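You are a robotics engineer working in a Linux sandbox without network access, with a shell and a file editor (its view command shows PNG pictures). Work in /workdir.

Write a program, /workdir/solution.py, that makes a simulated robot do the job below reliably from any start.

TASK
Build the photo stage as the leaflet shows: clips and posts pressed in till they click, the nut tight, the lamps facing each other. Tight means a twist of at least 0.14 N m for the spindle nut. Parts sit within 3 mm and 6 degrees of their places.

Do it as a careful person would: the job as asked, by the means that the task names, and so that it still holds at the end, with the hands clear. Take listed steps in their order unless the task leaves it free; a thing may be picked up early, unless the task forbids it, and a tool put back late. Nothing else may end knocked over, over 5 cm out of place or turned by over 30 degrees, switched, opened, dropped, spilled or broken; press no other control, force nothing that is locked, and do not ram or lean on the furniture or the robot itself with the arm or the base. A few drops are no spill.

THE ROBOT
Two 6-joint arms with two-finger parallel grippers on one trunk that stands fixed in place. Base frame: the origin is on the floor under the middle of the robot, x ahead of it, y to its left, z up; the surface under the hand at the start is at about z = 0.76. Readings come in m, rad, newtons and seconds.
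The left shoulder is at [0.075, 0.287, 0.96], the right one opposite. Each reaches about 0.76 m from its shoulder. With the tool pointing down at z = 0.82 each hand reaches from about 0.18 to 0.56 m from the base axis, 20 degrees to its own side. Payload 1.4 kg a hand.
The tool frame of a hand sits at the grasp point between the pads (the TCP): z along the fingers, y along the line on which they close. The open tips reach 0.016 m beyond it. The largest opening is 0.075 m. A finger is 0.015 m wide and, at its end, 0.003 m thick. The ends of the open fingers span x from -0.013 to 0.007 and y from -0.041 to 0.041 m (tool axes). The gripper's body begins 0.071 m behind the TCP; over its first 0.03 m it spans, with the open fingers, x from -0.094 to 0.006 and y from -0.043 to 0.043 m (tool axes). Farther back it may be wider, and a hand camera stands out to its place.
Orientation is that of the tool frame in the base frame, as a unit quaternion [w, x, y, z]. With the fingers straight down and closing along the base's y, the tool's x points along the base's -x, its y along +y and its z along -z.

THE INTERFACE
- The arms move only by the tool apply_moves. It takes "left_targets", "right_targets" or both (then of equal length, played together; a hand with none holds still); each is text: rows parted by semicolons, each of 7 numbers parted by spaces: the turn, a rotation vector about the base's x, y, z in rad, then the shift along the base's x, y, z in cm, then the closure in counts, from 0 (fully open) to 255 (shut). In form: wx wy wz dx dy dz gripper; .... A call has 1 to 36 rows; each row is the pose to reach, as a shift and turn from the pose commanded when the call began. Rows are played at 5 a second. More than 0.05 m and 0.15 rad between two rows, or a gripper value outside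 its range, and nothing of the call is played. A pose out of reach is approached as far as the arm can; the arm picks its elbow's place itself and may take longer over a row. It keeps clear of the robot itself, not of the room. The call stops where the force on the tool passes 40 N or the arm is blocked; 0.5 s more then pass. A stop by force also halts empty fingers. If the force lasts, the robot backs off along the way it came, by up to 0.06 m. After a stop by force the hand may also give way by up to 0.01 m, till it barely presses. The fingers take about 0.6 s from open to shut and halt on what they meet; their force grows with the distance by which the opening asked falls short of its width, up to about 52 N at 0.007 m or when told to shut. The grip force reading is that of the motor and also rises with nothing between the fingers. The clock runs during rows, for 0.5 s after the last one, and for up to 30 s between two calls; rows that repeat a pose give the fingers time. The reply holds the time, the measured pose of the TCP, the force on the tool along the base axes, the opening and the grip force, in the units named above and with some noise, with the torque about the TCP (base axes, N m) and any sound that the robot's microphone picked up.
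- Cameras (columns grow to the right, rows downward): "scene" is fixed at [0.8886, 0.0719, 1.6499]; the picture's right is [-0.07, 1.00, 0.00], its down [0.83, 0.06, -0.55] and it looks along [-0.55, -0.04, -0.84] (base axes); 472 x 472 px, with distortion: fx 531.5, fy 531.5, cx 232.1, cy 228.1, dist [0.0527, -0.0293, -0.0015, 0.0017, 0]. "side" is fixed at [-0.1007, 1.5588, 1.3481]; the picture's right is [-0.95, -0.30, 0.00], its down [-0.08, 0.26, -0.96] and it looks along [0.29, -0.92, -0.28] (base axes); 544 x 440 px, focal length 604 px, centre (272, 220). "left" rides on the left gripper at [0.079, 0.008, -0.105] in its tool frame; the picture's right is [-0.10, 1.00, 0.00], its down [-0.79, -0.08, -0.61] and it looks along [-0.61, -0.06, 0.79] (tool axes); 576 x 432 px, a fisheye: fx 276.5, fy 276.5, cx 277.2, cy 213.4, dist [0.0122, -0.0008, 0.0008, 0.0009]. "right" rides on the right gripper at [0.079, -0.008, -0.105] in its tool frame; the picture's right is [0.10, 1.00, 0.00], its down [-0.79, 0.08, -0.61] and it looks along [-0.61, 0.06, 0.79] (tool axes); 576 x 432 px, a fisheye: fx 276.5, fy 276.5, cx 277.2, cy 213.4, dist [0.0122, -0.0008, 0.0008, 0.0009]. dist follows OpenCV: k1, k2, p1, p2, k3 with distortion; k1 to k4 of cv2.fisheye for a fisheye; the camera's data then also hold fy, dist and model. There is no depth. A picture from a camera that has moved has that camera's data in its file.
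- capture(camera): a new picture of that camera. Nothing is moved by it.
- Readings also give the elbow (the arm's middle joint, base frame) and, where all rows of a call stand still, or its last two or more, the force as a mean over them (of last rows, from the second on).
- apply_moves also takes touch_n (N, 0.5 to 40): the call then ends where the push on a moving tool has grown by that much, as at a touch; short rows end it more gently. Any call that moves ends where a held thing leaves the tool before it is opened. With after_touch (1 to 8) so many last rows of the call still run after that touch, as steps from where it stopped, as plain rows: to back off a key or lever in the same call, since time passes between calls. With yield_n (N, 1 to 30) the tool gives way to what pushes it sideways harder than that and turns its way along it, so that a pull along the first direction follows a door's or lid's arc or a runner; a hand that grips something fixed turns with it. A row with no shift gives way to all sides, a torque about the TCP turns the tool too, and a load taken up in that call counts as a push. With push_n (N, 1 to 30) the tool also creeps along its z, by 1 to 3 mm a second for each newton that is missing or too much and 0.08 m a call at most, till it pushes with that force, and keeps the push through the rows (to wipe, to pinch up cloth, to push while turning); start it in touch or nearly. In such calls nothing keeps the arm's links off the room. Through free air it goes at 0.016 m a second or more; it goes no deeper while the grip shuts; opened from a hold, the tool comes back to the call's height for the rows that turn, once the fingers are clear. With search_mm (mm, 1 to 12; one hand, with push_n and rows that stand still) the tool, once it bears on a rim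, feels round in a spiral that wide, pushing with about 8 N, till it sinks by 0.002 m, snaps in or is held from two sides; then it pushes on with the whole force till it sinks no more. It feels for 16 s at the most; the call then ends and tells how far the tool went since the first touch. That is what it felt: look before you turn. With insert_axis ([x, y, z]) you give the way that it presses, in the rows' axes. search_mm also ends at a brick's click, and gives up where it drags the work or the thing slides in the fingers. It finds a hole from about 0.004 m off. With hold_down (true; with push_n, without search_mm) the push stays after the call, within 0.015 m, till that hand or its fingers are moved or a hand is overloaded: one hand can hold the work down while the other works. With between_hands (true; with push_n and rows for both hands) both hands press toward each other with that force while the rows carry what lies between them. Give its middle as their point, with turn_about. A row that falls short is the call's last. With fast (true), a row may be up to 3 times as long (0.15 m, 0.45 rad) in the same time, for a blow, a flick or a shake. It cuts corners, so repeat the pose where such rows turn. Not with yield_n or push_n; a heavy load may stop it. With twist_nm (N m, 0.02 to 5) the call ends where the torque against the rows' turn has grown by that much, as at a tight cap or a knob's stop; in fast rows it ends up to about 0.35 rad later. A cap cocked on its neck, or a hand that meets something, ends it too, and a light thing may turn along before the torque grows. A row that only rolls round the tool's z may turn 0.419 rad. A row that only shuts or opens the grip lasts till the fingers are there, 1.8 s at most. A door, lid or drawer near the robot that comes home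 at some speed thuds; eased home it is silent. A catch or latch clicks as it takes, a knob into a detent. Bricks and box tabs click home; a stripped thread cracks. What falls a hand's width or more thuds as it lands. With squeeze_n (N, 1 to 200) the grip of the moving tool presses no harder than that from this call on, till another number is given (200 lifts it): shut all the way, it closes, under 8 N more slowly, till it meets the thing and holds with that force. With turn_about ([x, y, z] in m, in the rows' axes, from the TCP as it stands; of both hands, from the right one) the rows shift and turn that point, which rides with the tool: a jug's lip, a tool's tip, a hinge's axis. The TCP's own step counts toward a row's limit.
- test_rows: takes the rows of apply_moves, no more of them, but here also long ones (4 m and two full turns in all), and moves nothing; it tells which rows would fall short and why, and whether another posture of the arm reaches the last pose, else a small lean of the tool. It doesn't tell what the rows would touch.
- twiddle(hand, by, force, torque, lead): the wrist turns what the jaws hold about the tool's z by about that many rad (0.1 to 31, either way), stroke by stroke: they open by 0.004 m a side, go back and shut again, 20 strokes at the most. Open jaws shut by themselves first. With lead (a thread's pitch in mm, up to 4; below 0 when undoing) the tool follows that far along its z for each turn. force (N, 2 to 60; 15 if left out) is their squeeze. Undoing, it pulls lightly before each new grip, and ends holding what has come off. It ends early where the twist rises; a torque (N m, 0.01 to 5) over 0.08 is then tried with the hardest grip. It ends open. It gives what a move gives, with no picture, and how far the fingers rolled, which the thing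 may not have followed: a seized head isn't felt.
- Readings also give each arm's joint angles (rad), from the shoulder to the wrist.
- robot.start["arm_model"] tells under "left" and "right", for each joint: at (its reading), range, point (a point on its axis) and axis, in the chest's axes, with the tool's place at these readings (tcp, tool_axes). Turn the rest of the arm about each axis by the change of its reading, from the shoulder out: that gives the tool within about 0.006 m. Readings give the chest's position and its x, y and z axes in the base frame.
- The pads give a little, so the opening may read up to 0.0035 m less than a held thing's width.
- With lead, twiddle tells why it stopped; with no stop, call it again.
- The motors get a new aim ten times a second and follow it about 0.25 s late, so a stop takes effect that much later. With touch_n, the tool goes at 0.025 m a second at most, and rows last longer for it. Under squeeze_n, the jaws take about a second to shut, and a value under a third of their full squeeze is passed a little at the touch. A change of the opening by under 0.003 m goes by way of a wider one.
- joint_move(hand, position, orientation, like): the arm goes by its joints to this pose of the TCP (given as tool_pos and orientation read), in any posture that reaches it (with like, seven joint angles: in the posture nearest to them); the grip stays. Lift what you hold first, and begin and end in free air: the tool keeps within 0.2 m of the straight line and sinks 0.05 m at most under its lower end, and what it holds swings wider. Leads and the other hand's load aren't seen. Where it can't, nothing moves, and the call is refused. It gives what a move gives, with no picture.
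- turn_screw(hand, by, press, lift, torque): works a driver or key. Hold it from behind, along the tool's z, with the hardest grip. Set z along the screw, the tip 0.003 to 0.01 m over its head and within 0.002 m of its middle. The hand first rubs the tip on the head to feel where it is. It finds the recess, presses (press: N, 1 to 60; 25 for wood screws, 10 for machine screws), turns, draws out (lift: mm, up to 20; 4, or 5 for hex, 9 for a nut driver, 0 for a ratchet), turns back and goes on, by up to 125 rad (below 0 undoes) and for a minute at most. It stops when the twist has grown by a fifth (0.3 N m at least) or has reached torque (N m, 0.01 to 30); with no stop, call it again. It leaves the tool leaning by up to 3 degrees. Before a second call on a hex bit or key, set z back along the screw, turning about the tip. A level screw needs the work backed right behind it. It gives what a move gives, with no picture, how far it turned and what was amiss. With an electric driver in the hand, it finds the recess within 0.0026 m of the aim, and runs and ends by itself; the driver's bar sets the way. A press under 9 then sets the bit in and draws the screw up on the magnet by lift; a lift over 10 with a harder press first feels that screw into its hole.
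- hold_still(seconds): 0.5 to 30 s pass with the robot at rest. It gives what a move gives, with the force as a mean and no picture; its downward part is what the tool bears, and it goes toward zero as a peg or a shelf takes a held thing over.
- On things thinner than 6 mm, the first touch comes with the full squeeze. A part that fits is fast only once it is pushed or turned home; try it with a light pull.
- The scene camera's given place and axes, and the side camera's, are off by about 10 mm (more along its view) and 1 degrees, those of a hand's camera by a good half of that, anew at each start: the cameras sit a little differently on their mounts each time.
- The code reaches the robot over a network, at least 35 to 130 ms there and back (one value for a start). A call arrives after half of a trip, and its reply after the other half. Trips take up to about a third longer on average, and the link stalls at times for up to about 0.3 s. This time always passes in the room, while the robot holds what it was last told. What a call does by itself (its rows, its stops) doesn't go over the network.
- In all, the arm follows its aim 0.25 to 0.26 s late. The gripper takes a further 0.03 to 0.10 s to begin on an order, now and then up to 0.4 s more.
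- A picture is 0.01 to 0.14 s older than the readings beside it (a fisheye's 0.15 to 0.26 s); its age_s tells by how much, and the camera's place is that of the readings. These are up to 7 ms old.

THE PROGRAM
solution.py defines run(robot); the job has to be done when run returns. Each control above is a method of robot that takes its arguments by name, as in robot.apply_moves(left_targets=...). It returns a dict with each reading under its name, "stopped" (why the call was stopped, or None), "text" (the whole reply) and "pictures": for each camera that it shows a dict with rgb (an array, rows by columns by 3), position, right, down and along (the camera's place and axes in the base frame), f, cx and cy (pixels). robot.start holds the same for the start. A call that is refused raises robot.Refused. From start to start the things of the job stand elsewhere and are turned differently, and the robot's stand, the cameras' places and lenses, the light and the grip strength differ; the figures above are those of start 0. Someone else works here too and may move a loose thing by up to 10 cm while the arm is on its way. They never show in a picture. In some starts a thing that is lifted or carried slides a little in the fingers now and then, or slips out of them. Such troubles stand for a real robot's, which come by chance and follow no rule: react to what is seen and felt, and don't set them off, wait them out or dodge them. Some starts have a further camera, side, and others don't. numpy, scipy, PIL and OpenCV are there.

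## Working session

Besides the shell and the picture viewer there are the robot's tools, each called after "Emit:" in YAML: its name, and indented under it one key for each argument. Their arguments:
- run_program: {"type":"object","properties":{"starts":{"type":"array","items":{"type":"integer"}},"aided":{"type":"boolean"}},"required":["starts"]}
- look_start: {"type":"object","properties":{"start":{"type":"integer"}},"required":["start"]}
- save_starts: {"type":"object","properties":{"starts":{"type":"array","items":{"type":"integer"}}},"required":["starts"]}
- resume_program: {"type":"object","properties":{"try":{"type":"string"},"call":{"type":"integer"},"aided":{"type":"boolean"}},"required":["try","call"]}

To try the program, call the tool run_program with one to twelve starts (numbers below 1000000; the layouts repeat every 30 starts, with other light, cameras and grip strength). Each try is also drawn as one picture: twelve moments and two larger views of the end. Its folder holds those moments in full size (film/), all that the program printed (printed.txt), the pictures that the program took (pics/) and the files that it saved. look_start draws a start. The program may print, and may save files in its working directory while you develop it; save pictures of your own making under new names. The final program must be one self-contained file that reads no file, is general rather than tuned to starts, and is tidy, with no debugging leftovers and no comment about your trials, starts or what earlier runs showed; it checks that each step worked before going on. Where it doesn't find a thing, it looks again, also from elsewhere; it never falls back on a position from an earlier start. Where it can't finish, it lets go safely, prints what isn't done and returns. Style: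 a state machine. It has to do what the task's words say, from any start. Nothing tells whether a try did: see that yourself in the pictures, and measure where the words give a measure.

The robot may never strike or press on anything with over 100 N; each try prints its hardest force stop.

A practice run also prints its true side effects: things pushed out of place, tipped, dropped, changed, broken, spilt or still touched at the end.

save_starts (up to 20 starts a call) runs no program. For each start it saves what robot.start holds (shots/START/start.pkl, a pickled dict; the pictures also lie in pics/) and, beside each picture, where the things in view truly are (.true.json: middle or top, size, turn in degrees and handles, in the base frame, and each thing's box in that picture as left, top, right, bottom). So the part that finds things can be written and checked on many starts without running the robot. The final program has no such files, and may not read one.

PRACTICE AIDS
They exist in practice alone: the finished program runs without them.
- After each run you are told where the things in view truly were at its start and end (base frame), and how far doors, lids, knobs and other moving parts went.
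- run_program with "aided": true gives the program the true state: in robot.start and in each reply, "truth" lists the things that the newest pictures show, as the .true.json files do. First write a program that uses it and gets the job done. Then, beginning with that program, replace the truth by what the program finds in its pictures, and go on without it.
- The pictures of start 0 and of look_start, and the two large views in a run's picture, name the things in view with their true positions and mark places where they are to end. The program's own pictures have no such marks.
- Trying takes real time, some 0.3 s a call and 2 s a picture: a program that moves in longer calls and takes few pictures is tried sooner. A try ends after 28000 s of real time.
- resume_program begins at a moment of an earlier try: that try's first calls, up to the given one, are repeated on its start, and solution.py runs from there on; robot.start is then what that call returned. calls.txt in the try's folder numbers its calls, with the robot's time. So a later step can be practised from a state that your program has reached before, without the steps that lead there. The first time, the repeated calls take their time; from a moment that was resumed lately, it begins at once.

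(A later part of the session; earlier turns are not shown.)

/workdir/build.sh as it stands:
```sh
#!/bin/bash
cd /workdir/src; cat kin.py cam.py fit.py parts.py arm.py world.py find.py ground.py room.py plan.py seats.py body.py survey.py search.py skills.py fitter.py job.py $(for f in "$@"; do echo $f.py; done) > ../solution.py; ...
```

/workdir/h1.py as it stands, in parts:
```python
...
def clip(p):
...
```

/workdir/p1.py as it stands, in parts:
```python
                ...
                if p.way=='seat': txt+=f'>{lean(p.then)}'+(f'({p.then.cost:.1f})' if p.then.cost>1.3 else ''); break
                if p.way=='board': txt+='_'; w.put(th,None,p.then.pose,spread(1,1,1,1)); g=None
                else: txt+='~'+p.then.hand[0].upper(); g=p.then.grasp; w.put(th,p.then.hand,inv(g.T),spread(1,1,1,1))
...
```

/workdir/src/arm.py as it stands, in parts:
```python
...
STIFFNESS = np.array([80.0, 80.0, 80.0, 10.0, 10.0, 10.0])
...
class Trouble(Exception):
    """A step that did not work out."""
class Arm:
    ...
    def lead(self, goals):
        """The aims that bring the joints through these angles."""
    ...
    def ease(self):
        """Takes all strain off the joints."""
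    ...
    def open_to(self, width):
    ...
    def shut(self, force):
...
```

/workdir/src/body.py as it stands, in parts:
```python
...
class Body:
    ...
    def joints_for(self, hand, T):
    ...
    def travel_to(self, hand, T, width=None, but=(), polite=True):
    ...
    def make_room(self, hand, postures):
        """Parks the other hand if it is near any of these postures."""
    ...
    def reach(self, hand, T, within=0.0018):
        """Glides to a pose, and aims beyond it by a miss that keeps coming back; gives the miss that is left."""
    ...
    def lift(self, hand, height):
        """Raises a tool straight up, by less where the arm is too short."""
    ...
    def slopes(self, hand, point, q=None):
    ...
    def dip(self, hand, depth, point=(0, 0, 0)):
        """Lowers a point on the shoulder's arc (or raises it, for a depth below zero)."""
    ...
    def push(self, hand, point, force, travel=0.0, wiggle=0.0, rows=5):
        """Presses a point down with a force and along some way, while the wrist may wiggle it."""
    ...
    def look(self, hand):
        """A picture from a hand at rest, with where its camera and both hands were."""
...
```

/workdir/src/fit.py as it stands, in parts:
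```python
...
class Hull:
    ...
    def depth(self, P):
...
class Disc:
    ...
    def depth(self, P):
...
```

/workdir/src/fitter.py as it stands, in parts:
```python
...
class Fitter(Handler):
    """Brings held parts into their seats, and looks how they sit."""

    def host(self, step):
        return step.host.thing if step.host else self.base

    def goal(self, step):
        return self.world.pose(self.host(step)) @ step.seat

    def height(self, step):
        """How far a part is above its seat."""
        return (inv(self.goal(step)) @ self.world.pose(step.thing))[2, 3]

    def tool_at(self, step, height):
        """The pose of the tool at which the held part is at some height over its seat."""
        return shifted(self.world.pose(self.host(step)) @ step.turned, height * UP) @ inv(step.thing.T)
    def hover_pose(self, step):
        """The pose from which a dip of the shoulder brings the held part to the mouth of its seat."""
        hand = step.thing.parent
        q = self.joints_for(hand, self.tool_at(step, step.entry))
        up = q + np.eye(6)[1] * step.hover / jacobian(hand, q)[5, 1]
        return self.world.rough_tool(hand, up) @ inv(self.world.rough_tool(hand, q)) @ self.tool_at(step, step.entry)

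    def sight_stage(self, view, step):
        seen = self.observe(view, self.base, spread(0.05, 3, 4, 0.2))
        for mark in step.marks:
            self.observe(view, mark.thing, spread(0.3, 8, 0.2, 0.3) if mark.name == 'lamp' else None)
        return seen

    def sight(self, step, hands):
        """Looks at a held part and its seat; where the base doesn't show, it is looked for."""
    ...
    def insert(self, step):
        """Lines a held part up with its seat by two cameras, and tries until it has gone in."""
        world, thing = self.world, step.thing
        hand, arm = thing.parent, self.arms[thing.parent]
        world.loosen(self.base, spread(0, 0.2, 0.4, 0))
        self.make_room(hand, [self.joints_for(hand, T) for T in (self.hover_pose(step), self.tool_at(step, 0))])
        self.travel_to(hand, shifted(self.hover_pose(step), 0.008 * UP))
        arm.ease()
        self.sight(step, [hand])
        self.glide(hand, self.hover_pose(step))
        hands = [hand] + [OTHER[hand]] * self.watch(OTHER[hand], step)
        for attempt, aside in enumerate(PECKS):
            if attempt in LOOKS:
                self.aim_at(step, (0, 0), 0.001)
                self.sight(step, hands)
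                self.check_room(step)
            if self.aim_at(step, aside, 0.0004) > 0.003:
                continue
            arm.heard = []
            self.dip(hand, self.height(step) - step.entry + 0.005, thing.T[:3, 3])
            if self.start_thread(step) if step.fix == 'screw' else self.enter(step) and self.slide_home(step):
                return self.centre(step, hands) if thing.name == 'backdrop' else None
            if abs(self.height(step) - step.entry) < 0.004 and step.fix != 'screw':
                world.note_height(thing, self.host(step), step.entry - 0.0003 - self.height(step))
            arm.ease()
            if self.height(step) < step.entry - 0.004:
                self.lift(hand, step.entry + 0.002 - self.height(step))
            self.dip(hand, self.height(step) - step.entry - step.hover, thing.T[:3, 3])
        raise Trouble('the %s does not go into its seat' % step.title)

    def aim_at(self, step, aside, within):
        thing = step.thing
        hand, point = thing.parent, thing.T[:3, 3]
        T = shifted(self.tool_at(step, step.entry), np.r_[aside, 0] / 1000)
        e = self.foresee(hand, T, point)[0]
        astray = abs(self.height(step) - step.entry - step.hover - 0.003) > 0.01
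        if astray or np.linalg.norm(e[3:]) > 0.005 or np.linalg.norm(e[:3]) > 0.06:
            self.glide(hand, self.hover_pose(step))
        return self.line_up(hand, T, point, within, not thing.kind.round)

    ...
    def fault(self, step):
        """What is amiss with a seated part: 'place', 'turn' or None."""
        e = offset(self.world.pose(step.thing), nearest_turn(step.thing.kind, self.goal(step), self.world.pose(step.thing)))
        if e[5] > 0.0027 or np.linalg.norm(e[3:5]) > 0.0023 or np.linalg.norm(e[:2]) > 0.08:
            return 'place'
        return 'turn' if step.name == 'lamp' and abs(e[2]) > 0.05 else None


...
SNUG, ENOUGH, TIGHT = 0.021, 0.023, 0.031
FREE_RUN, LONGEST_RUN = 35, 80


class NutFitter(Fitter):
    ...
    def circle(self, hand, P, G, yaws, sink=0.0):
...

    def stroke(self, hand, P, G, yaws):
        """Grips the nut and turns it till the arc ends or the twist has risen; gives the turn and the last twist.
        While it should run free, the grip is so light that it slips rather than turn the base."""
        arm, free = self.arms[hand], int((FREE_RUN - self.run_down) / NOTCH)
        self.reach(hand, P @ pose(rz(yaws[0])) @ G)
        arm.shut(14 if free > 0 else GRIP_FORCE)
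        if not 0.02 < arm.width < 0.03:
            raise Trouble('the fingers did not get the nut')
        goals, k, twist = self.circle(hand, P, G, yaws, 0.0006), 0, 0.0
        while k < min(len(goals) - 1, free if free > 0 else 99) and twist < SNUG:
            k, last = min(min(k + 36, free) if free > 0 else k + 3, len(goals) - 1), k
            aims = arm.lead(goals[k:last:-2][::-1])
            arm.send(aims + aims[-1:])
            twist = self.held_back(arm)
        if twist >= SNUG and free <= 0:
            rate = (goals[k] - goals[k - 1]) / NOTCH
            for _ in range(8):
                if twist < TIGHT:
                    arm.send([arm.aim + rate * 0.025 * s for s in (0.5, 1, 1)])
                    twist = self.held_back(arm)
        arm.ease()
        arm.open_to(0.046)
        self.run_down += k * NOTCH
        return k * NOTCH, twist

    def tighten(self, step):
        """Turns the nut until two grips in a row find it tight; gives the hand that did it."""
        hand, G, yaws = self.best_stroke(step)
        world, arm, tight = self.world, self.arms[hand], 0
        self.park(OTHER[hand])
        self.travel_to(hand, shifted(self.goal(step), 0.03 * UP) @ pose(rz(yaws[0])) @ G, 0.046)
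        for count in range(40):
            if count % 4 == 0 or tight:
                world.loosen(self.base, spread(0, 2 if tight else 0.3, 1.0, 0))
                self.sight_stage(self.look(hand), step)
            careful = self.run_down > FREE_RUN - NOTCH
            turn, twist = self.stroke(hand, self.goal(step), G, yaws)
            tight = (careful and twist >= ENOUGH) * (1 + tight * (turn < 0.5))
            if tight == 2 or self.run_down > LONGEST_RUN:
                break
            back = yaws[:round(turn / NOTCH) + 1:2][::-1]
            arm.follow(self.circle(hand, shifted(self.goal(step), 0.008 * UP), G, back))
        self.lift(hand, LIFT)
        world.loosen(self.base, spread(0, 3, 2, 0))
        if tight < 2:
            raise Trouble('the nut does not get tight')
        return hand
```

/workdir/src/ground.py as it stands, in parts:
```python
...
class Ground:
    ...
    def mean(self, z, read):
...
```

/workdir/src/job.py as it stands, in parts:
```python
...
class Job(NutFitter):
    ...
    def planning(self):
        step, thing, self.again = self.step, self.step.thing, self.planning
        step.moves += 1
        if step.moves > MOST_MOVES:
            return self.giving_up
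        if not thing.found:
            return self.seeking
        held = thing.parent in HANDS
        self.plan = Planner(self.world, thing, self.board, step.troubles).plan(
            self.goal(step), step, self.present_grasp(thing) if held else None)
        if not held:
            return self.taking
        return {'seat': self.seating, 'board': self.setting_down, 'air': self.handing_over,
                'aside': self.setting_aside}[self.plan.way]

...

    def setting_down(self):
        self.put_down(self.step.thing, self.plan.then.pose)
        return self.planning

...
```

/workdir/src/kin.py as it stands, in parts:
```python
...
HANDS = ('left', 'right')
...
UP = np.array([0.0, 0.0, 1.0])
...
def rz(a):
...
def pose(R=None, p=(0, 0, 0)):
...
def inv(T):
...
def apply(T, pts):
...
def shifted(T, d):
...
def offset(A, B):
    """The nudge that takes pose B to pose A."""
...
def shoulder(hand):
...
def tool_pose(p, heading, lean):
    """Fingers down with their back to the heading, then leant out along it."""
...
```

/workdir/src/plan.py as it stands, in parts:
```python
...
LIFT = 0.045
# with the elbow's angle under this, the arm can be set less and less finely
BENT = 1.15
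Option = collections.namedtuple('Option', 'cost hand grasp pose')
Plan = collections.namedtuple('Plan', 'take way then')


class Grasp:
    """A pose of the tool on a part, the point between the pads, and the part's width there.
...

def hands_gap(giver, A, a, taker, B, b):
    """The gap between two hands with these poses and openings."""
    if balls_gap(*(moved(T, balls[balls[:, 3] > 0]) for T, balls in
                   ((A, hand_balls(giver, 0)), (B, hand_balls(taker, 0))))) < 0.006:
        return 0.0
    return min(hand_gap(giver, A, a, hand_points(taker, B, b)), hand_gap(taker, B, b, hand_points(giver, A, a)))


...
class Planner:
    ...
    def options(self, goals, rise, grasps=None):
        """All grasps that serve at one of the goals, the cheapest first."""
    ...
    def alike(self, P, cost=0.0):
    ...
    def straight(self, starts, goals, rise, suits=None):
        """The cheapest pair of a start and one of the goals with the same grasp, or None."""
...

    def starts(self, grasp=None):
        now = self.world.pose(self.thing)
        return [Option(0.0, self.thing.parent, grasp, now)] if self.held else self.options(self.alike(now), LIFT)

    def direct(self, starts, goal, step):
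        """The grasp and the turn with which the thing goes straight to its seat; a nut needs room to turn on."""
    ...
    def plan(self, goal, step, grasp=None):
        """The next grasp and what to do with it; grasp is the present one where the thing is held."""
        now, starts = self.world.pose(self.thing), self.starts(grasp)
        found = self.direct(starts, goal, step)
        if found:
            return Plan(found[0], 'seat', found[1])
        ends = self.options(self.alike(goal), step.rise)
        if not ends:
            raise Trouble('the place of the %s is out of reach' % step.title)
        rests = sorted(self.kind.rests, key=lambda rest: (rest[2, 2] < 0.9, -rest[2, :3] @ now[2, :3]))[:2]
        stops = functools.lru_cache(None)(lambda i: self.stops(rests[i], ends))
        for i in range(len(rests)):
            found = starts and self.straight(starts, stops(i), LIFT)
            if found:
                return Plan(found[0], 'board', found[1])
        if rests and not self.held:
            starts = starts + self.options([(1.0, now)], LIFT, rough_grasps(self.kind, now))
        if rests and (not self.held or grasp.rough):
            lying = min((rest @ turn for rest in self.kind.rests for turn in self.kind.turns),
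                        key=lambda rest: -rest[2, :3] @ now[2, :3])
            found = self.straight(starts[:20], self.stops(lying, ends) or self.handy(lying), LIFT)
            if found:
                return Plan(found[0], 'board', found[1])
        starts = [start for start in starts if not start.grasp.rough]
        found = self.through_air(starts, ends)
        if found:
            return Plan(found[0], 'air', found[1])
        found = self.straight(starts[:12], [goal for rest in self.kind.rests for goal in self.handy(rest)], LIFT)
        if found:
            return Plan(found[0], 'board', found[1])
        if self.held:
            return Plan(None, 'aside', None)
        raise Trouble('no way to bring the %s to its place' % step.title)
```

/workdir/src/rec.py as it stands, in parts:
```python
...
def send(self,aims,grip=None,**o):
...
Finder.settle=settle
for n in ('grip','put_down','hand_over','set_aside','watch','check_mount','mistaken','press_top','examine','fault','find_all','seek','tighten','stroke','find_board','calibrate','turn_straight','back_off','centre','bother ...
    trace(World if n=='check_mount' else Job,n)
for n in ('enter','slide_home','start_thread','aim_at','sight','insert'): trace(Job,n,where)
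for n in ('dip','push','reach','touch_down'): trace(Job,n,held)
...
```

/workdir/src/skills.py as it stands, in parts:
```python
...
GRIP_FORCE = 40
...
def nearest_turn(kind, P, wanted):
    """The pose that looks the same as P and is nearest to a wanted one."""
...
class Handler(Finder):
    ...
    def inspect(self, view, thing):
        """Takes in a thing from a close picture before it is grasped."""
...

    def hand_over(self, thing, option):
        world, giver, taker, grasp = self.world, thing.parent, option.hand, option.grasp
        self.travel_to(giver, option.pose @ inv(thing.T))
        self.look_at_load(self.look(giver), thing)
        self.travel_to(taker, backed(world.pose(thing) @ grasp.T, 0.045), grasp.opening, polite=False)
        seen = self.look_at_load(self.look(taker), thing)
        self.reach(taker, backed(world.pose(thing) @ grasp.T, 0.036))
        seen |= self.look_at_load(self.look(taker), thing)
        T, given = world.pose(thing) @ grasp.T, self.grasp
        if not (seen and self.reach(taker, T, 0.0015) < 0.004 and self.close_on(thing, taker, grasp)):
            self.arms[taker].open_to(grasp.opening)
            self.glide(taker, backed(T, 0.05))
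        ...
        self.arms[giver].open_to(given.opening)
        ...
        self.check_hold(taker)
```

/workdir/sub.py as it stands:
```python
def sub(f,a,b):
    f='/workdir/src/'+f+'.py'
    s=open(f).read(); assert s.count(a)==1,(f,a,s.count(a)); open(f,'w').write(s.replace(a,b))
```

```bash
cd /workdir && cat > ed.py <<'E'
from sub import sub
# nut
sub('fitter','''FREE_RUN, LONGEST_RUN = 35, 80
''','''# how far (rad) the nut surely runs free on its thread, and how far it is turned at the most
FREE_RUN, LONGEST_RUN = 35, 80
''')
sub('fitter','''        self.reach(hand, P @ pose(rz(yaws[0])) @ G)
        arm.shut(14 if free > 0 else GRIP_FORCE)
        if not 0.02 < arm.width < 0.03:
            raise Trouble('the fingers did not get the nut')
        goals, k, twist''','''        P = self.pinch(hand, P, pose(rz(yaws[0])) @ G, 14 if free > 0 else GRIP_FORCE)
        goals, k, twist''')
sub('fitter','''    def stroke(self, hand, P, G, yaws):''','''    def pinch(self, hand, P, G, force):
        """Shuts the fingers on the nut: higher where they meet the platter's hub, lower where they meet nothing."""
        arm = self.arms[hand]
        for _ in range(4):
            self.reach(hand, P @ G)
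            arm.shut(force)
            if 0.02 < arm.width < 0.03:
                return P
            P = shifted(P, (0.002 if arm.width > 0.025 else -0.003) * UP)
            arm.open_to(0.046)
        raise Trouble('the fingers did not get the nut')

    def stroke(self, hand, P, G, yaws):''')
sub('fitter','''            turn, twist = self.stroke(hand, self.goal(step), G, yaws)
''','''            P = shifted(self.goal(step), 0.7 * step.entry * max(1 - self.run_down / LONGEST_RUN * 2, 0) * UP)
            turn, twist = self.stroke(hand, P, G, yaws)
''')
sub('fitter','''P = shifted(self.goal(step), 0.7 * step.entry * max(1 - self.run_down / LONGEST_RUN * 2, 0) * UP)''','''P = shifted(self.goal(step), np.interp(self.run_down, (0, FREE_RUN), (0.006, 0.001)) * UP)''')
sub('fitter','''self.circle(hand, shifted(self.goal(step), 0.008 * UP), G, back)''','''self.circle(hand, shifted(P, 0.007 * UP), G, back)''')
# swerve
sub('fitter','''    """Brings held parts into their seats, and looks how they sit."""

''','''    """Brings held parts into their seats, and looks how they sit."""

    def __init__(self, robot):
        super().__init__(robot)
        self.swerve = {'left': 0.0003, 'right': 0.0009}

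''')
sub('fitter','''            self.dip(hand, self.height(step) - step.entry + 0.005, thing.T[:3, 3])
''','''            self.land(step, aside)
''')
sub('fitter','''    def aim_at(self, step, aside, within):
        thing = step.thing
        hand, point = thing.parent, thing.T[:3, 3]
        T = shifted(self.tool_at(step, step.entry), np.r_[aside, 0] / 1000)
''','''    def mouth(self, step, aside):
        """The pose of the tool at which the held part is at the mouth of its seat, and some mm aside."""
        return shifted(self.tool_at(step, step.entry), np.r_[aside, 0] / 1000)

    def across(self, hand):
        return rz(self.arms[hand].q[0])[:, 1]

    def land(self, step, aside):
        """Dips a part onto its seat, and learns how far the arm swerves across its own plane as it does so."""
        hand, point = step.thing.parent, step.thing.T[:3, 3]
        self.dip(hand, self.height(step) - step.entry + 0.005, point)
        miss = self.miss(hand, self.mouth(step, aside), point)[3:] @ self.across(hand)
        self.swerve[hand] = np.clip(self.swerve[hand] - 0.35 * np.clip(miss, -0.0012, 0.0012), -0.002, 0.002)

    def aim_at(self, step, aside, within):
        thing = step.thing
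        hand, point = thing.parent, thing.T[:3, 3]
        T = shifted(self.mouth(step, aside), -self.swerve[hand] * self.across(hand))
''')
# centre
sub('fitter','''        hand = step.thing.parent
        for _ in range(4):
            self.arms[hand].ease()
            self.sight(step, hands)
            if np.linalg.norm(self.miss(hand, self.tool_at(step, 0), step.thing.T[:3, 3])[3:5]) < 0.0013:
                break
            self.reach(hand, self.tool_at(step, 0.0005), 0.0008)
''','''        hand = step.thing.parent
        for _ in range(4):
            self.arms[hand].ease()
            self.sight(step, hands)
            along, across, _ = self.goal(step)[:3, :3].T
            miss = self.miss(hand, self.tool_at(step, 0), step.thing.T[:3, 3])[3:]
            if abs(miss @ along) < 0.001:
                break
            self.reach(hand, shifted(self.tool_at(step, 0.0005), -(miss @ across) * across), 0.0008)
''')
sub('fitter','''        e = offset(self.world.pose(step.thing), nearest_turn(step.thing.kind, self.goal(step), self.world.pose(step.thing)))
        if e[5] > 0.0027 or np.linalg.norm(e[3:5]) > 0.0023 or np.linalg.norm(e[:2]) > 0.08:
''','''        kind, P = step.thing.kind, self.world.pose(step.thing)
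        seat = nearest_turn(kind, self.goal(step), P)
        e, aside = offset(P, seat), np.linalg.norm(apply(P, kind.middle) - apply(seat, kind.middle))
        if e[5] > 0.0027 or np.linalg.norm(e[3:5]) > 0.0023 or aside > 0.0029 or np.linalg.norm(e[:2]) > 0.08:
''')
sub('fitter','''np.linalg.norm(apply(P, kind.middle) - apply(seat, kind.middle))''','''np.linalg.norm((apply(P, kind.middle) - apply(seat, kind.middle))[:2])''')
# detour
sub('plan','''        found = self.direct(starts, goal, step)
        if found:
            return Plan(found[0], 'seat', found[1])
        ends = self.options(self.alike(goal), step.rise)
        if not ends:
            raise Trouble('the place of the %s is out of reach' % step.title)
        rests = sorted(self.kind.rests, key=lambda rest: (rest[2, 2] < 0.9, -rest[2, :3] @ now[2, :3]))[:2]
        stops = functools.lru_cache(None)(lambda i: self.stops(rests[i], ends))
        for i in range(len(rests)):
            found = starts and self.straight(starts, stops(i), LIFT)
            if found:
                return Plan(found[0], 'board', found[1])
        if rests and not self.held:
''','''        direct = self.direct(starts, goal, step)
        bound = direct[1].cost - DETOUR if direct else np.inf
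        ends = [end for end in self.options(self.alike(goal), step.rise) if end.cost < bound] if bound > 0 else []
        rests = sorted(self.kind.rests, key=lambda rest: (rest[2, 2] < 0.9, -rest[2, :3] @ now[2, :3]))[:2]
        for rest in rests:
            found = starts and ends and self.straight(starts, self.stops(rest, ends), LIFT)
            if found:
                return Plan(found[0], 'board', found[1])
        if direct:
            return Plan(direct[0], 'seat', direct[1])
        if not ends:
            raise Trouble('the place of the %s is out of reach' % step.title)
        if rests and not self.held:
''')
sub('plan','''BENT = 1.15
''','''BENT = 1.15
# what it costs to put a part down and take it anew
DETOUR = 0.8
''')
# rake
sub('plan','''def hands_gap(giver''','''def rakes(kind, P):
    """Poses in which the shut fingertips, leaning far out, bear on the top of a part that lies at P."""
    top = np.r_[apply(P, kind.middle)[:2], apply(P, kind.skin)[:, 2].max()]
    tips = np.array(list(itertools.product((-0.006, 0.006), (-0.003, 0.003), (0.016,))))
    grasps = []
    for heading, lean, roll in itertools.product(range(-70, 71, 10), range(44, 65, 5), (-105, -90, -75, 75, 90, 105)):
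        R = tool_pose(top, *np.radians([heading, lean]))[:3, :3] @ rz(np.radians(roll))
        T = pose(R, top - R @ tips.mean(0) * [1, 1, 0] - (tips @ R[2]).min() * UP)
        grasps.append(Grasp(inv(P) @ T, apply(inv(P), top), 0.0))
    return grasps


def hands_gap(giver''')
sub('plan','''    def starts(self, grasp=None):''','''    def nearer(self):
        """How to draw a thing that lies out of reach along a free way towards an arm, or None."""
        now, found = self.world.pose(self.thing), []
        skin, room = apply(now, self.kind.skin), self.rooms['left']
        for turn in np.radians(np.arange(90, 271, 15)):
            way = 0.055 * rz(turn)[:, 0]
            swept = np.concatenate([skin + s * way + 0.003 * UP for s in (0.5, 1, 1.2)])
            if min(solid.depth(apply(into, swept)).min() for solid, into in room.solids) > 0.002:
                found += [(np.linalg.norm(now[:3, 3] + way - shoulder(hand)), turn, hand, way) for hand in HANDS]
        starts = self.options([(0.0, now)], 0.025, rakes(self.kind, now))
        for _, _, hand, way in sorted(found)[:6]:
            found = self.straight([start for start in starts if start.hand == hand], [(0.0, shifted(now, way))], 0.025)
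            if found:
                return found
        return None

    def starts(self, grasp=None):''')
sub('plan','''        if self.held:
            return Plan(None, 'aside', None)
        raise''','''        if self.held:
            return Plan(None, 'aside', None)
        found = self.thing.parent is None and self.kind.rests and self.nearer()
        if found:
            return Plan(found[0], 'rake', found[1])
        raise''')
sub('skills','''    def hand_over(self''','''    def rake(self, thing, start, end, force):
        """Draws a part nearer, with the shut fingertips pressed on its top; it then has to be looked for anew."""
        world, hand, arm = self.world, start.hand, self.arms[start.hand]
        T, tip = start.pose @ start.grasp.T, apply(inv(start.grasp.T), start.grasp.point)
        self.make_room(hand, [self.joints_for(hand, T)])
        self.travel_to(hand, shifted(T, 0.025 * UP), 0.04)
        self.inspect(self.look(hand), thing)
        T = shifted(T, apply(world.pose(thing), thing.kind.middle) - apply(start.pose, thing.kind.middle))
        arm.open_to(0.0)
        self.reach(hand, shifted(T, 0.005 * UP))
        way = end.pose[:3, 3] - start.pose[:3, 3]
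        self.push(hand, tip, force, 0.006)
        goals = [self.joints_for(hand, shifted(T, s * way)) for s in np.linspace(0.05, 1, 20)]
        arm.send([aim - self.slopes(hand, tip, q)[5] * force / STIFFNESS for aim, q in zip(arm.lead(goals), goals)])
        arm.ease()
        self.lift(hand, LIFT)
        thing.T, thing.found = end.pose, False

    def hand_over(self''')
sub('job','''        if not held:
            return self.taking
''','''        if not held:
            return self.raking if self.plan.way == 'rake' else self.taking
''')
sub('job','''    def setting_down(self):''','''    def raking(self):
        self.rake(self.step.thing, self.plan.take, self.plan.then, min(2 + self.step.moves / 2, 8))
        return self.planning

    def setting_down(self):''')
sub('rec',"'centre','bother','park')","'centre','bother','park','rake','pinch')")
sub('rec',"for n in ('enter',","for n in ('land','enter',")
E
python ed.py; sed -i "s/if p.way=='board': txt+='_';/if p.way in('board','rake'): txt+='_' if p.way=='board' else 'RAKE';/" p1.py; ./build.sh rec; (./py p1.py 'range(15,30)' > /tmp/pb.txt 2>&1 &); ./py p1.py 'range(15)'; sleep 30; cat /tmp/pb.txt
```

```text
0 ring:L26>26 plat:L4>4 nut:L14>14 plin:L10>10 clip:R32_L26>26 clip:R38_R38>38 post:R38>38 post:R20>20 lamp:R50>50 lamp:R10>10 oran:R56>56 blue:R20>20 back:L56>56 17s
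1 ring:L20>20 plat:L2>2 nut:L2>2 plin:L2>2 clip:R32_L20>20 clip:R50>50 post:L38>38 post:R26>26 lamp:L2>2 lamp:L26>26 oran:L44>44 blue:L26>26 back:L56>56 15s
2 ring:L2>2 plat:L2>2 nut:L2>2 plin:L2>2 clip:R26_L14>14 clip:R38>38 post:L32>32 post:R2>2 lamp:L8>8 lamp:R26>26 oran:L50>50 blue:R20>20 back:L32>32 19s
3 ring:L32>32 plat:L20>20 nut:L26>26 plin:L20>20 clip:R44>44 clip:R26>26 post:R32>32 post:R10>10 lamp:R2_L2>2 lamp:R2>2 oran:R44>44 blue:R14>14 back:L62>62 14s
4 ring:L32>32 plat:L26>26 nut:R20>20 plin:R20>20 clip:R44(2.2)>44 clip:R38>38 post:R20>20 post:R10>10 lamp:R22>22 lamp:R4>4 oran:R26>26 blue:R20>20 back:L50>50 10s
5 ring:L2>2 plat:L2>2 nut:L2>2 plin:L4>4 clip:R15r(2.5)_L40>50 clip:R26>26 post:R32>32 post:R2>2 lamp:L4>4 lamp:R4>4 oran:R50>50 blue:R14>14 back:L38>38 16s
6 ring:L2>2 plat:L2>2 nut:L2>2 plin:L4>4 clip:R26_L14>14 clip:R38>38 post:L32>32 post:R2>2 lamp:L14>14 lamp:R8>8 oran:L50>50 blue:R20>20 back:L32>32 15s
7 ring:L20>20 plat:L2>2 nut:R2>2 plin:R4>4 clip:R38>38 clip:R26>26 post:R26>26 post:R2>2 lamp:L2>2 lamp:R16>16 oran:R32>32 blue:R8>8 back:L44>44 12s
8 ring:L20>20 plat:L2>2 nut:L2>2 plin:L2>2 clip:R43r(2.4)_L20>20 clip:R39r(2.6)_L40>50 post:L32>32 post:R32>32 lamp:L4>4 lamp:L4>4 oran:L32>32 blue:L20>20 back:L56>56 19s
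9 ring:L8>8 plat:L4>4 nut:L10>10 plin:L4>4 clip:L20(1.6)_L34>56 clip:R20_L14>14 post:L32>32 post:R10>10 lamp:L2>2 lamp:R20>20 oran:L32>32 blue:L20>20 back:L32>32 26s
10 ring:L2>2 plat:L2>2 nut:L10>10 plin:L4>4 clip:L32>32 clip:L38>38 post:L32>32 post:R10>10 lamp:L2>2 lamp:R4_L2>2 oran:L32>32 blue:L20>20 back:L32>32 18s
11 ring:L2>2 plat:L2>2 nut:L2>2 plin:L2>2 clip:R35r(2.7)_L20>20 clip:R32_L32>32 post:L44>44 post:R20>20 lamp:L2>2 lamp:R2_R20>20 oran:L56>56 blue:R26>26 back:L56>56 28s
12 ring:L32>32 plat:L4>4 nut:L14>14 plin:R26>26 clip:R27r(2.4)_L26>26 clip:R38>38 post:R38>38 post:R20>20 lamp:L2>2 lamp:R8_R14>14 oran:R56>56 blue:R20>20 back:L56>56 24s
13 ring:L2>2 plat:L10>10 nut:L10>10 plin:L2>2 clip:R38>38 clip:R44_R14>14 post:R26>26 post:R2>2 lamp:L4>4 lamp:R10_L14>14 oran:R44>44 blue:R8>8 back:L20>20 23s
14 ring:L4>4 plat:L2>2 nut:L2>2 plin:L4>4 clip:R50>50 clip:R26>26 post:R32>32 post:R2>2 lamp:L4>4 lamp:R4>4 oran:R50>50 blue:R14>14 back:L38>38 14s
15 ring:L20>20 plat:L2>2 nut:L10>10 plin:L2>2 clip:R26_L44>46 clip:R32>32 post:L32>32 post:R2>2 lamp:L10>10 lamp:R4_R8>8 oran:L50>50 blue:R20>20 back:L32>32 19s
16 ring:L26>26 plat:L2>2 nut:L2>2 plin:L2>2 clip:L26>26 clip:R50_L20>20 post:L32>32 post:R32>32 lamp:L4>4 lamp:L4>4 oran:L32>32 blue:L20>20 back:L56>56 14s
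17 ring:L26>26 plat:L2>2 nut:L14>14 plin:R38>38 clip:R32_L20>20 clip:R14_L32>32 post:L44>44 post:R20>20 lamp:L2>2 lamp:R20>20 oran:L56>56 blue:R26>26 back:L56>56 18s
18 ring:L26>26 plat:L4>4 nut:L14>14 plin:L10>10 clip:R38_L40>50 clip:R38_R38>38 post:R38>38 post:R20>20 lamp:L14>14 lamp:R14>14 oran:R56>56 blue:R20>20 back:L56>56 17s
19 ring:L2>2 plat:L10>10 nut:L44>44 plin:R20>20 clip:L38(1.8)>38 clip:R32>32 post:R32>32 post:R2>2 lamp:L10>10 lamp:R2>2 oran:R50>50 blue:R14>14 back:L38>38 10s
20 ring:L4>4 plat:L2>2 nut:L2>2 plin:L4>4 clip:L38>38 clip:L38>38 post:L26>26 post:L26>26 lamp:L4>4 lamp:L14>14 oran:L20>20 blue:L8>8 back:L26>26 10s
21 ring:L10>10 plat:L2>2 nut:L2>2 plin:L2>2 clip:R32(1.8)_L20>20 clip:R32_L26>26 post:L38>38 post:R26>26 lamp:L14>14 lamp:L14>14 oran:L44>44 blue:L26>26 back:L56>56 17s
22 ring:L20>20 plat:L20>20 nut:L26>26 plin:R38>38 clip:R51r(3.4)_L32>32 clip:R44>44 post:R50>50 post:R32>32 lamp:L14>14 lamp:R16>16 oran:R62>62(1.4) blue:R32>32 back:L38~R>86 18s
23 ring:L14>14 plat:L4>4 nut:L2>2 plin:R26>26 clip:L32>32 clip:R20_L20>20 post:L32>32 post:R2>2 lamp:L4_L2>2 lamp:L20>20 oran:L50>50 blue:R20>20 back:L32>32 18s
24 ring:L54RAKEL44>44 plat:L32>32 nut:L38>38 plin:L32>32 clip:R50>50 clip:R26>26 post:L44>44 post:R4>4 lamp:L46>46 lamp:R16>16 oran:L38>38 blue:L26>26 back:L80(1.3)~R>50 18s
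25 ring:L20>20 plat:L2>2 nut:L10>10 plin:L26>26 clip:L32>32 clip:L38>38 post:L26>26 post:L26>26 lamp:L10>10 lamp:L38>38 oran:L20>20 blue:L8>8 back:L26>26 12s
26 ring:L26>26 plat:L2>2 nut:L26>26 plin:L2>2 clip:L39r(3.8)_L50>40 clip:R38_L26>26 post:L38>38 post:R26>26 lamp:L2>2 lamp:L14>14 oran:L44>44 blue:L26>26 back:L56>56 21s
27 ring:L2>2 plat:L2>2 nut:L2>2 plin:L4>4 clip:R20_L40>50 clip:R26>26 post:R32>32 post:R2>2 lamp:L4>4 lamp:R8>8 oran:R50>50 blue:R14>14 back:L38>38 20s
28 ring:L2>2 plat:L2>2 nut:L2>2 plin:L2>2 clip:L38>38 clip:R32_L14>14 post:L32>32 post:R10>10 lamp:L2>2 lamp:R20>20 oran:L32>32 blue:L20>20 back:L32>32 18s
29 ring:L20>20 plat:L2>2 nut:L2>2 plin:L2>2 clip:R44(2.7)_L20>20 clip:R32_L26>26 post:L38>38 post:R26>26 lamp:L26>26 lamp:L32>32 oran:L44>44 blue:L26>26 back:L56>56 19s
```

```bash
cd /workdir; ls; wc -l src/*.py solution.py; cat build.sh; cat src/rec.py; nproc; free -g
```

```text
aa.py
build.sh
calls.py
cr.py
cr2.py
crop.py
d1.py
dev.py
ed.py
fake.py
g1.pkl
g1.py
g10.py
g11.py
g2.py
g3.py
g4.py
g5.py
g6.pkl
g6.py
g7.py
g8.pkl
g8.py
g9.py
h1.py
h2.py
h3.py
k1.py
lg.py
lm.py
log.pkl
lq.py
m2.py
mkres.py
mont.py
n1.py
ov.py
p1.py
p2.py
pd.py
pics
plot.py
py
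q1.py
q2.py
q3.py
q4.py
runs
sh.py
shots
sl.py
solution.py
src
src_bak1
src_bak2
src_bak3
src_old
st.py
start0
sub.py
sv.py
t1.py
t2.py
t3.py
tb.py
tm.py
tt.py
tv.sh
v
   166 src/arm.py
   215 src/body.py
    80 src/cam.py
    47 src/e1.py
    49 src/e2.py
   103 src/e3.py
    31 src/e4.py
    81 src/e5.py
    71 src/e6.py
    59 src/find.py
   308 src/fit.py
   362 src/fitter.py
   157 src/ground.py
   222 src/job.py
   198 src/kin.py
   167 src/parts.py
   325 src/plan.py
   135 src/rec.py
   126 src/room.py
   194 src/search.py
    33 src/seats.py
   139 src/skills.py
    10 src/state.py
   106 src/survey.py
   170 src/world.py
  3162 solution.py
  6716 total
#!/bin/bash
cd /workdir/src; cat kin.py cam.py fit.py parts.py arm.py world.py find.py ground.py room.py plan.py seats.py body.py survey.py search.py skills.py fitter.py job.py $(for f in "$@"; do echo $f.py; done) > ../solution.py; cd ..; python -c "import solution"


# ---- dev only
import pickle,time,traceback,io,zlib,base64
class Rec:
    def __init__(s,robot):
        s.r=robot; s.start=robot.start; s.Refused=robot.Refused; s.log=[]; s.n=0; s.t0=time.time(); s.t=0; s.out=open('trace.txt','w')
    def __getattr__(s,name):
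        f=getattr(s.r,name)
        def call(**kw):
            try: r=f(**kw)
            except s.Refused as e:
                s.say('REFUSED',name,e); raise
            s.n+=1; s.t=r.get('time',s.t)
            k={a:b for a,b in r.items() if a not in('pictures','text') and (a!='truth' or name=='capture')}
            k['pictures']={c:{a:b for a,b in p.items() if a!='rgb'} for c,p in r.get('pictures',{}).items()}
            s.log.append(dict(n=s.n,name=name,kw=kw,reply=k))
            if r.get('stopped') or any('reach' in a for a in r): s.say('STOP',r.get('stopped'),[a for a in r if 'reach' in a])
            if r.get('heard'): s.say('HEARD',r['heard'])
            return r
        return call
    def say(s,*a):
        print(s.n,'%.0f'%s.t,*a,file=s.out); s.out.flush()
    def note(s,**kw): s.log.append(dict(n=s.n,name='note',**kw))
    def save(s): pickle.dump(s.log,open('log.pkl','wb'))
REC=[None]; DEPTH=[0]
def say(*a): REC[0].say('  '*DEPTH[0]+' '.join(map(str,a)))
def fmt(x):
    if isinstance(x,Step): return x.title
    if isinstance(x,Thing): return x.name
    if isinstance(x,Option): return 'Opt(%s %.2f w%.0f z%s%s at %s)'%(x.hand,x.cost,x.grasp.width*1000,fmt((x.pose@x.grasp.T)[:3,2]),' rough'*x.grasp.rough,fmt(x.pose[:3,3]))
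    if isinstance(x,Plan): return 'Plan(%s, %s, %s)'%(fmt(x.take),x.way,fmt(x.then))
    if isinstance(x,View): return 'view#%s'%getattr(x,'n','')
    if isinstance(x,np.ndarray): return np.array2string(x[:3,3] if x.shape==(4,4) else x,precision=4,suppress_small=True,threshold=8,max_line_width=200)
    if isinstance(x,(float,np.floating)): return '%.4g'%x
    if isinstance(x,(tuple,list)): return '('+','.join(map(fmt,x[:6]))+')'
    if isinstance(x,(Grasp,Guess,map)): return type(x).__name__
    return str(x)
def trace(cls,name,after=None):
    f=getattr(cls,name)
    def g(self,*a,**k):
        DEPTH[0]+=1; n0=REC[0].n
        try: r=f(self,*a,**k)
        except Exception as e:
            DEPTH[0]-=1; say('[%d]'%n0,name,fmt(a),'RAISED',repr(e)); raise
        DEPTH[0]-=1; say('[%d]'%n0,name,fmt(a),'->',fmt(r),after(self,*a) if after else ''); return r
    setattr(cls,name,g)
def where(self,*a):
    st=self.step
    if st is None or st.thing is None or not st.thing.found: return ''
    e=offset(self.world.pose(st.thing),nearest_turn(st.thing.kind,self.goal(st),self.world.pose(st.thing)))
    return '| off deg %s mm %s'%(np.degrees(e[:3]).round(1),(e[3:]*1000).round(1))
def held(self,hand,*a):
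    return where(self)+' strain %s'%(self.arms[hand].strain*STIFFNESS).round(2)
_send=Arm.send
def send(self,aims,grip=None,**o):
    q0=self.q; r=_send(self,aims,grip,**o)
    self.robot.note(kind='send',hand=self.hand,q0=q0,q=self.q,aim=self.aim,rows=len(aims),width=self.width,f=self.reply[self.hand+'_wrist_force'],t=self.reply[self.hand+'_ft_torque'])
    return r
Arm.send=send
_look=Body.look
def look(self,hand):
    v=_look(self,hand); w=self.world; v.n=self.robot.n; self.robot.pics=getattr(self.robot,'pics',0)+1 if 'pics' in self.robot.__dict__ else 1
    say('look',hand,'pic',self.robot.pics)
    self.robot.note(kind='look',hand=hand,tag=None,cam=w.camera(hand),tools={h:w.tool(h) for h in HANDS},
          arms={h:{k:x for k,x in a.__dict__.items() if k not in('robot','reply','mate')} for h,a in self.arms.items()},errors=copy.deepcopy(w.errors),
          things=[(t.name,t.found,t.parent if not isinstance(t.parent,Thing) else w.things.index(t.parent),t.T.copy(),w.pose(t)) for t in w.things])
    return v
Body.look=look
_match=World.match
def match(self,view,thing,start=None,search=True,move=None):
    m=_match(self,view,thing,start,search,move); e=offset(m.T,self.pose(thing))
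    say('  match',thing.name,'loose'*(move is not None),'q %.2f n %d s %.2f'%(m.quality,m.count,m.score),np.degrees(e[:3]).round(1),(e[3:]*1000).round(1))
    REC[0].note(kind='match',view=getattr(view,'n',0),thing=thing.name,index=self.things.index(thing),T=m.T,T0=self.pose(thing),cam=self.camera(view.hand),score=m.score,quality=m.quality,loose=move is not None)
    return m
World.match=match
_settle=Finder.settle
def settle(self,thing,guess):
    _settle(self,thing,guess); say('found',thing.name,'%.2f'%guess.score,fmt(apply(thing.T,thing.kind.middle)),'z',fmt(thing.T[:3,2]),'x',fmt(thing.T[:3,0]))
Finder.settle=settle
for n in ('grip','put_down','hand_over','set_aside','watch','check_mount','mistaken','press_top','examine','fault','find_all','seek','tighten','stroke','find_board','calibrate','turn_straight','back_off','centre','bother','park','rake','pinch'):
    trace(World if n=='check_mount' else Job,n)
for n in ('land','enter','slide_home','start_thread','aim_at','sight','insert'): trace(Job,n,where)
for n in ('dip','push','reach','touch_down'): trace(Job,n,held)
trace(Job,'close_on',lambda s,t,h,g:'width %.1f of %.1f'%(s.arms[h].width*1000,g.width*1000))
trace(Job,'best_stroke'); trace(Planner,'plan')
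class Freezer(pickle.Pickler):
    def persistent_id(s,o):
        if o is REC[0]: return ('robot',)
        if isinstance(o,type) and globals().get(o.__name__) is o: return ('class',o.__name__)
        for n,k in KINDS.items():
            if o is k: return ('kind',n)
            if o is k.solids: return ('solids',n)
        if isinstance(o,dict) and 'pictures' in o: return ('reply',)
        if isinstance(o,View): return ('none',)
class Thawer(pickle.Unpickler):
    def persistent_load(s,p):
        return {'robot':lambda:REC[0],'class':lambda:globals()[p[1]],'kind':lambda:KINDS[p[1]],'solids':lambda:KINDS[p[1]].solids,'reply':lambda:REC[0].start,'none':lambda:None}[p[0]]()
def freeze(x):
    b=io.BytesIO(); Freezer(b).dump(x); return zlib.compress(b.getvalue(),1)
def thaw(b): return Thawer(io.BytesIO(zlib.decompress(b))).load()
RESUME=None; STOP_AFTER=None; SKIP=(); LIMIT=3500
def skipping(job):
    for hand in HANDS:
        if job.load(hand): job.set_aside(job.load(hand))
    job.retreating()
    bad=[job.step]
    for s in job.steps:
        if s.host in bad or any(m in bad for m in s.marks) or s.name=='plinth' and any(b.name=='nut' for b in bad) or s.name=='platter' and any(b.name=='ring' for b in bad): bad.append(s)
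    for s in bad: s.done=True; s.skipped=True; print('SKIPPED',s.title)
    return job.choosing
def run(robot):
    rec=REC[0]=Rec(robot)
    if RESUME: job,state=thaw(base64.b64decode(RESUME)); state=getattr(job,state); [a.read(robot.start) for a in job.arms.values()]
    else: job=Job(rec); state=job.starting
    for s in job.steps:
        if s.title in SKIP: s.done=s.skipped=True
    try:
        while state:
            name=state.__name__
            if name=='giving_up' and job.step and not getattr(job.step,'skipped',0) and rec.t<LIMIT: state=functools.partial(skipping,job); name='skipping'
            if name=='checking' and any(getattr(s,'skipped',0) for s in job.steps): state,name=job.leaving,'leaving'
            if rec.t>LIMIT and name in('planning','verifying'): print('TIME'); state,name=job.giving_up,'giving_up'
            say('==',name,fmt(job.step),'wall %.0f cpu %.0f'%(time.time()-rec.t0,time.process_time()))
            if not job.shots and name not in('starting','skipping'): rec.note(kind='state',state=name,step=fmt(job.step),job=freeze((job,name)))
            if name=='finishing':
                print('%s %.0f;'%(job.step.title,rec.t),end=' '); rec.save()
                if job.step.title==STOP_AFTER: break
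            try: state=state()
            except (Trouble,rec.Refused) as trouble:
                say('TROUBLE',trouble); state=job.troubled(state,trouble)
    except Exception:
        print(traceback.format_exc()[-900:]); say(traceback.format_exc())
    print('undone',[s.title for s in job.steps if not s.done or getattr(s,'skipped',0)],'calls',rec.n,'t',round(rec.t),'wall',round(time.time()-rec.t0))
    rec.save()
2
               total        used        free      shared  buff/cache   available
Mem:               3           0           3           0           0           3
Swap:              0           0           0
```

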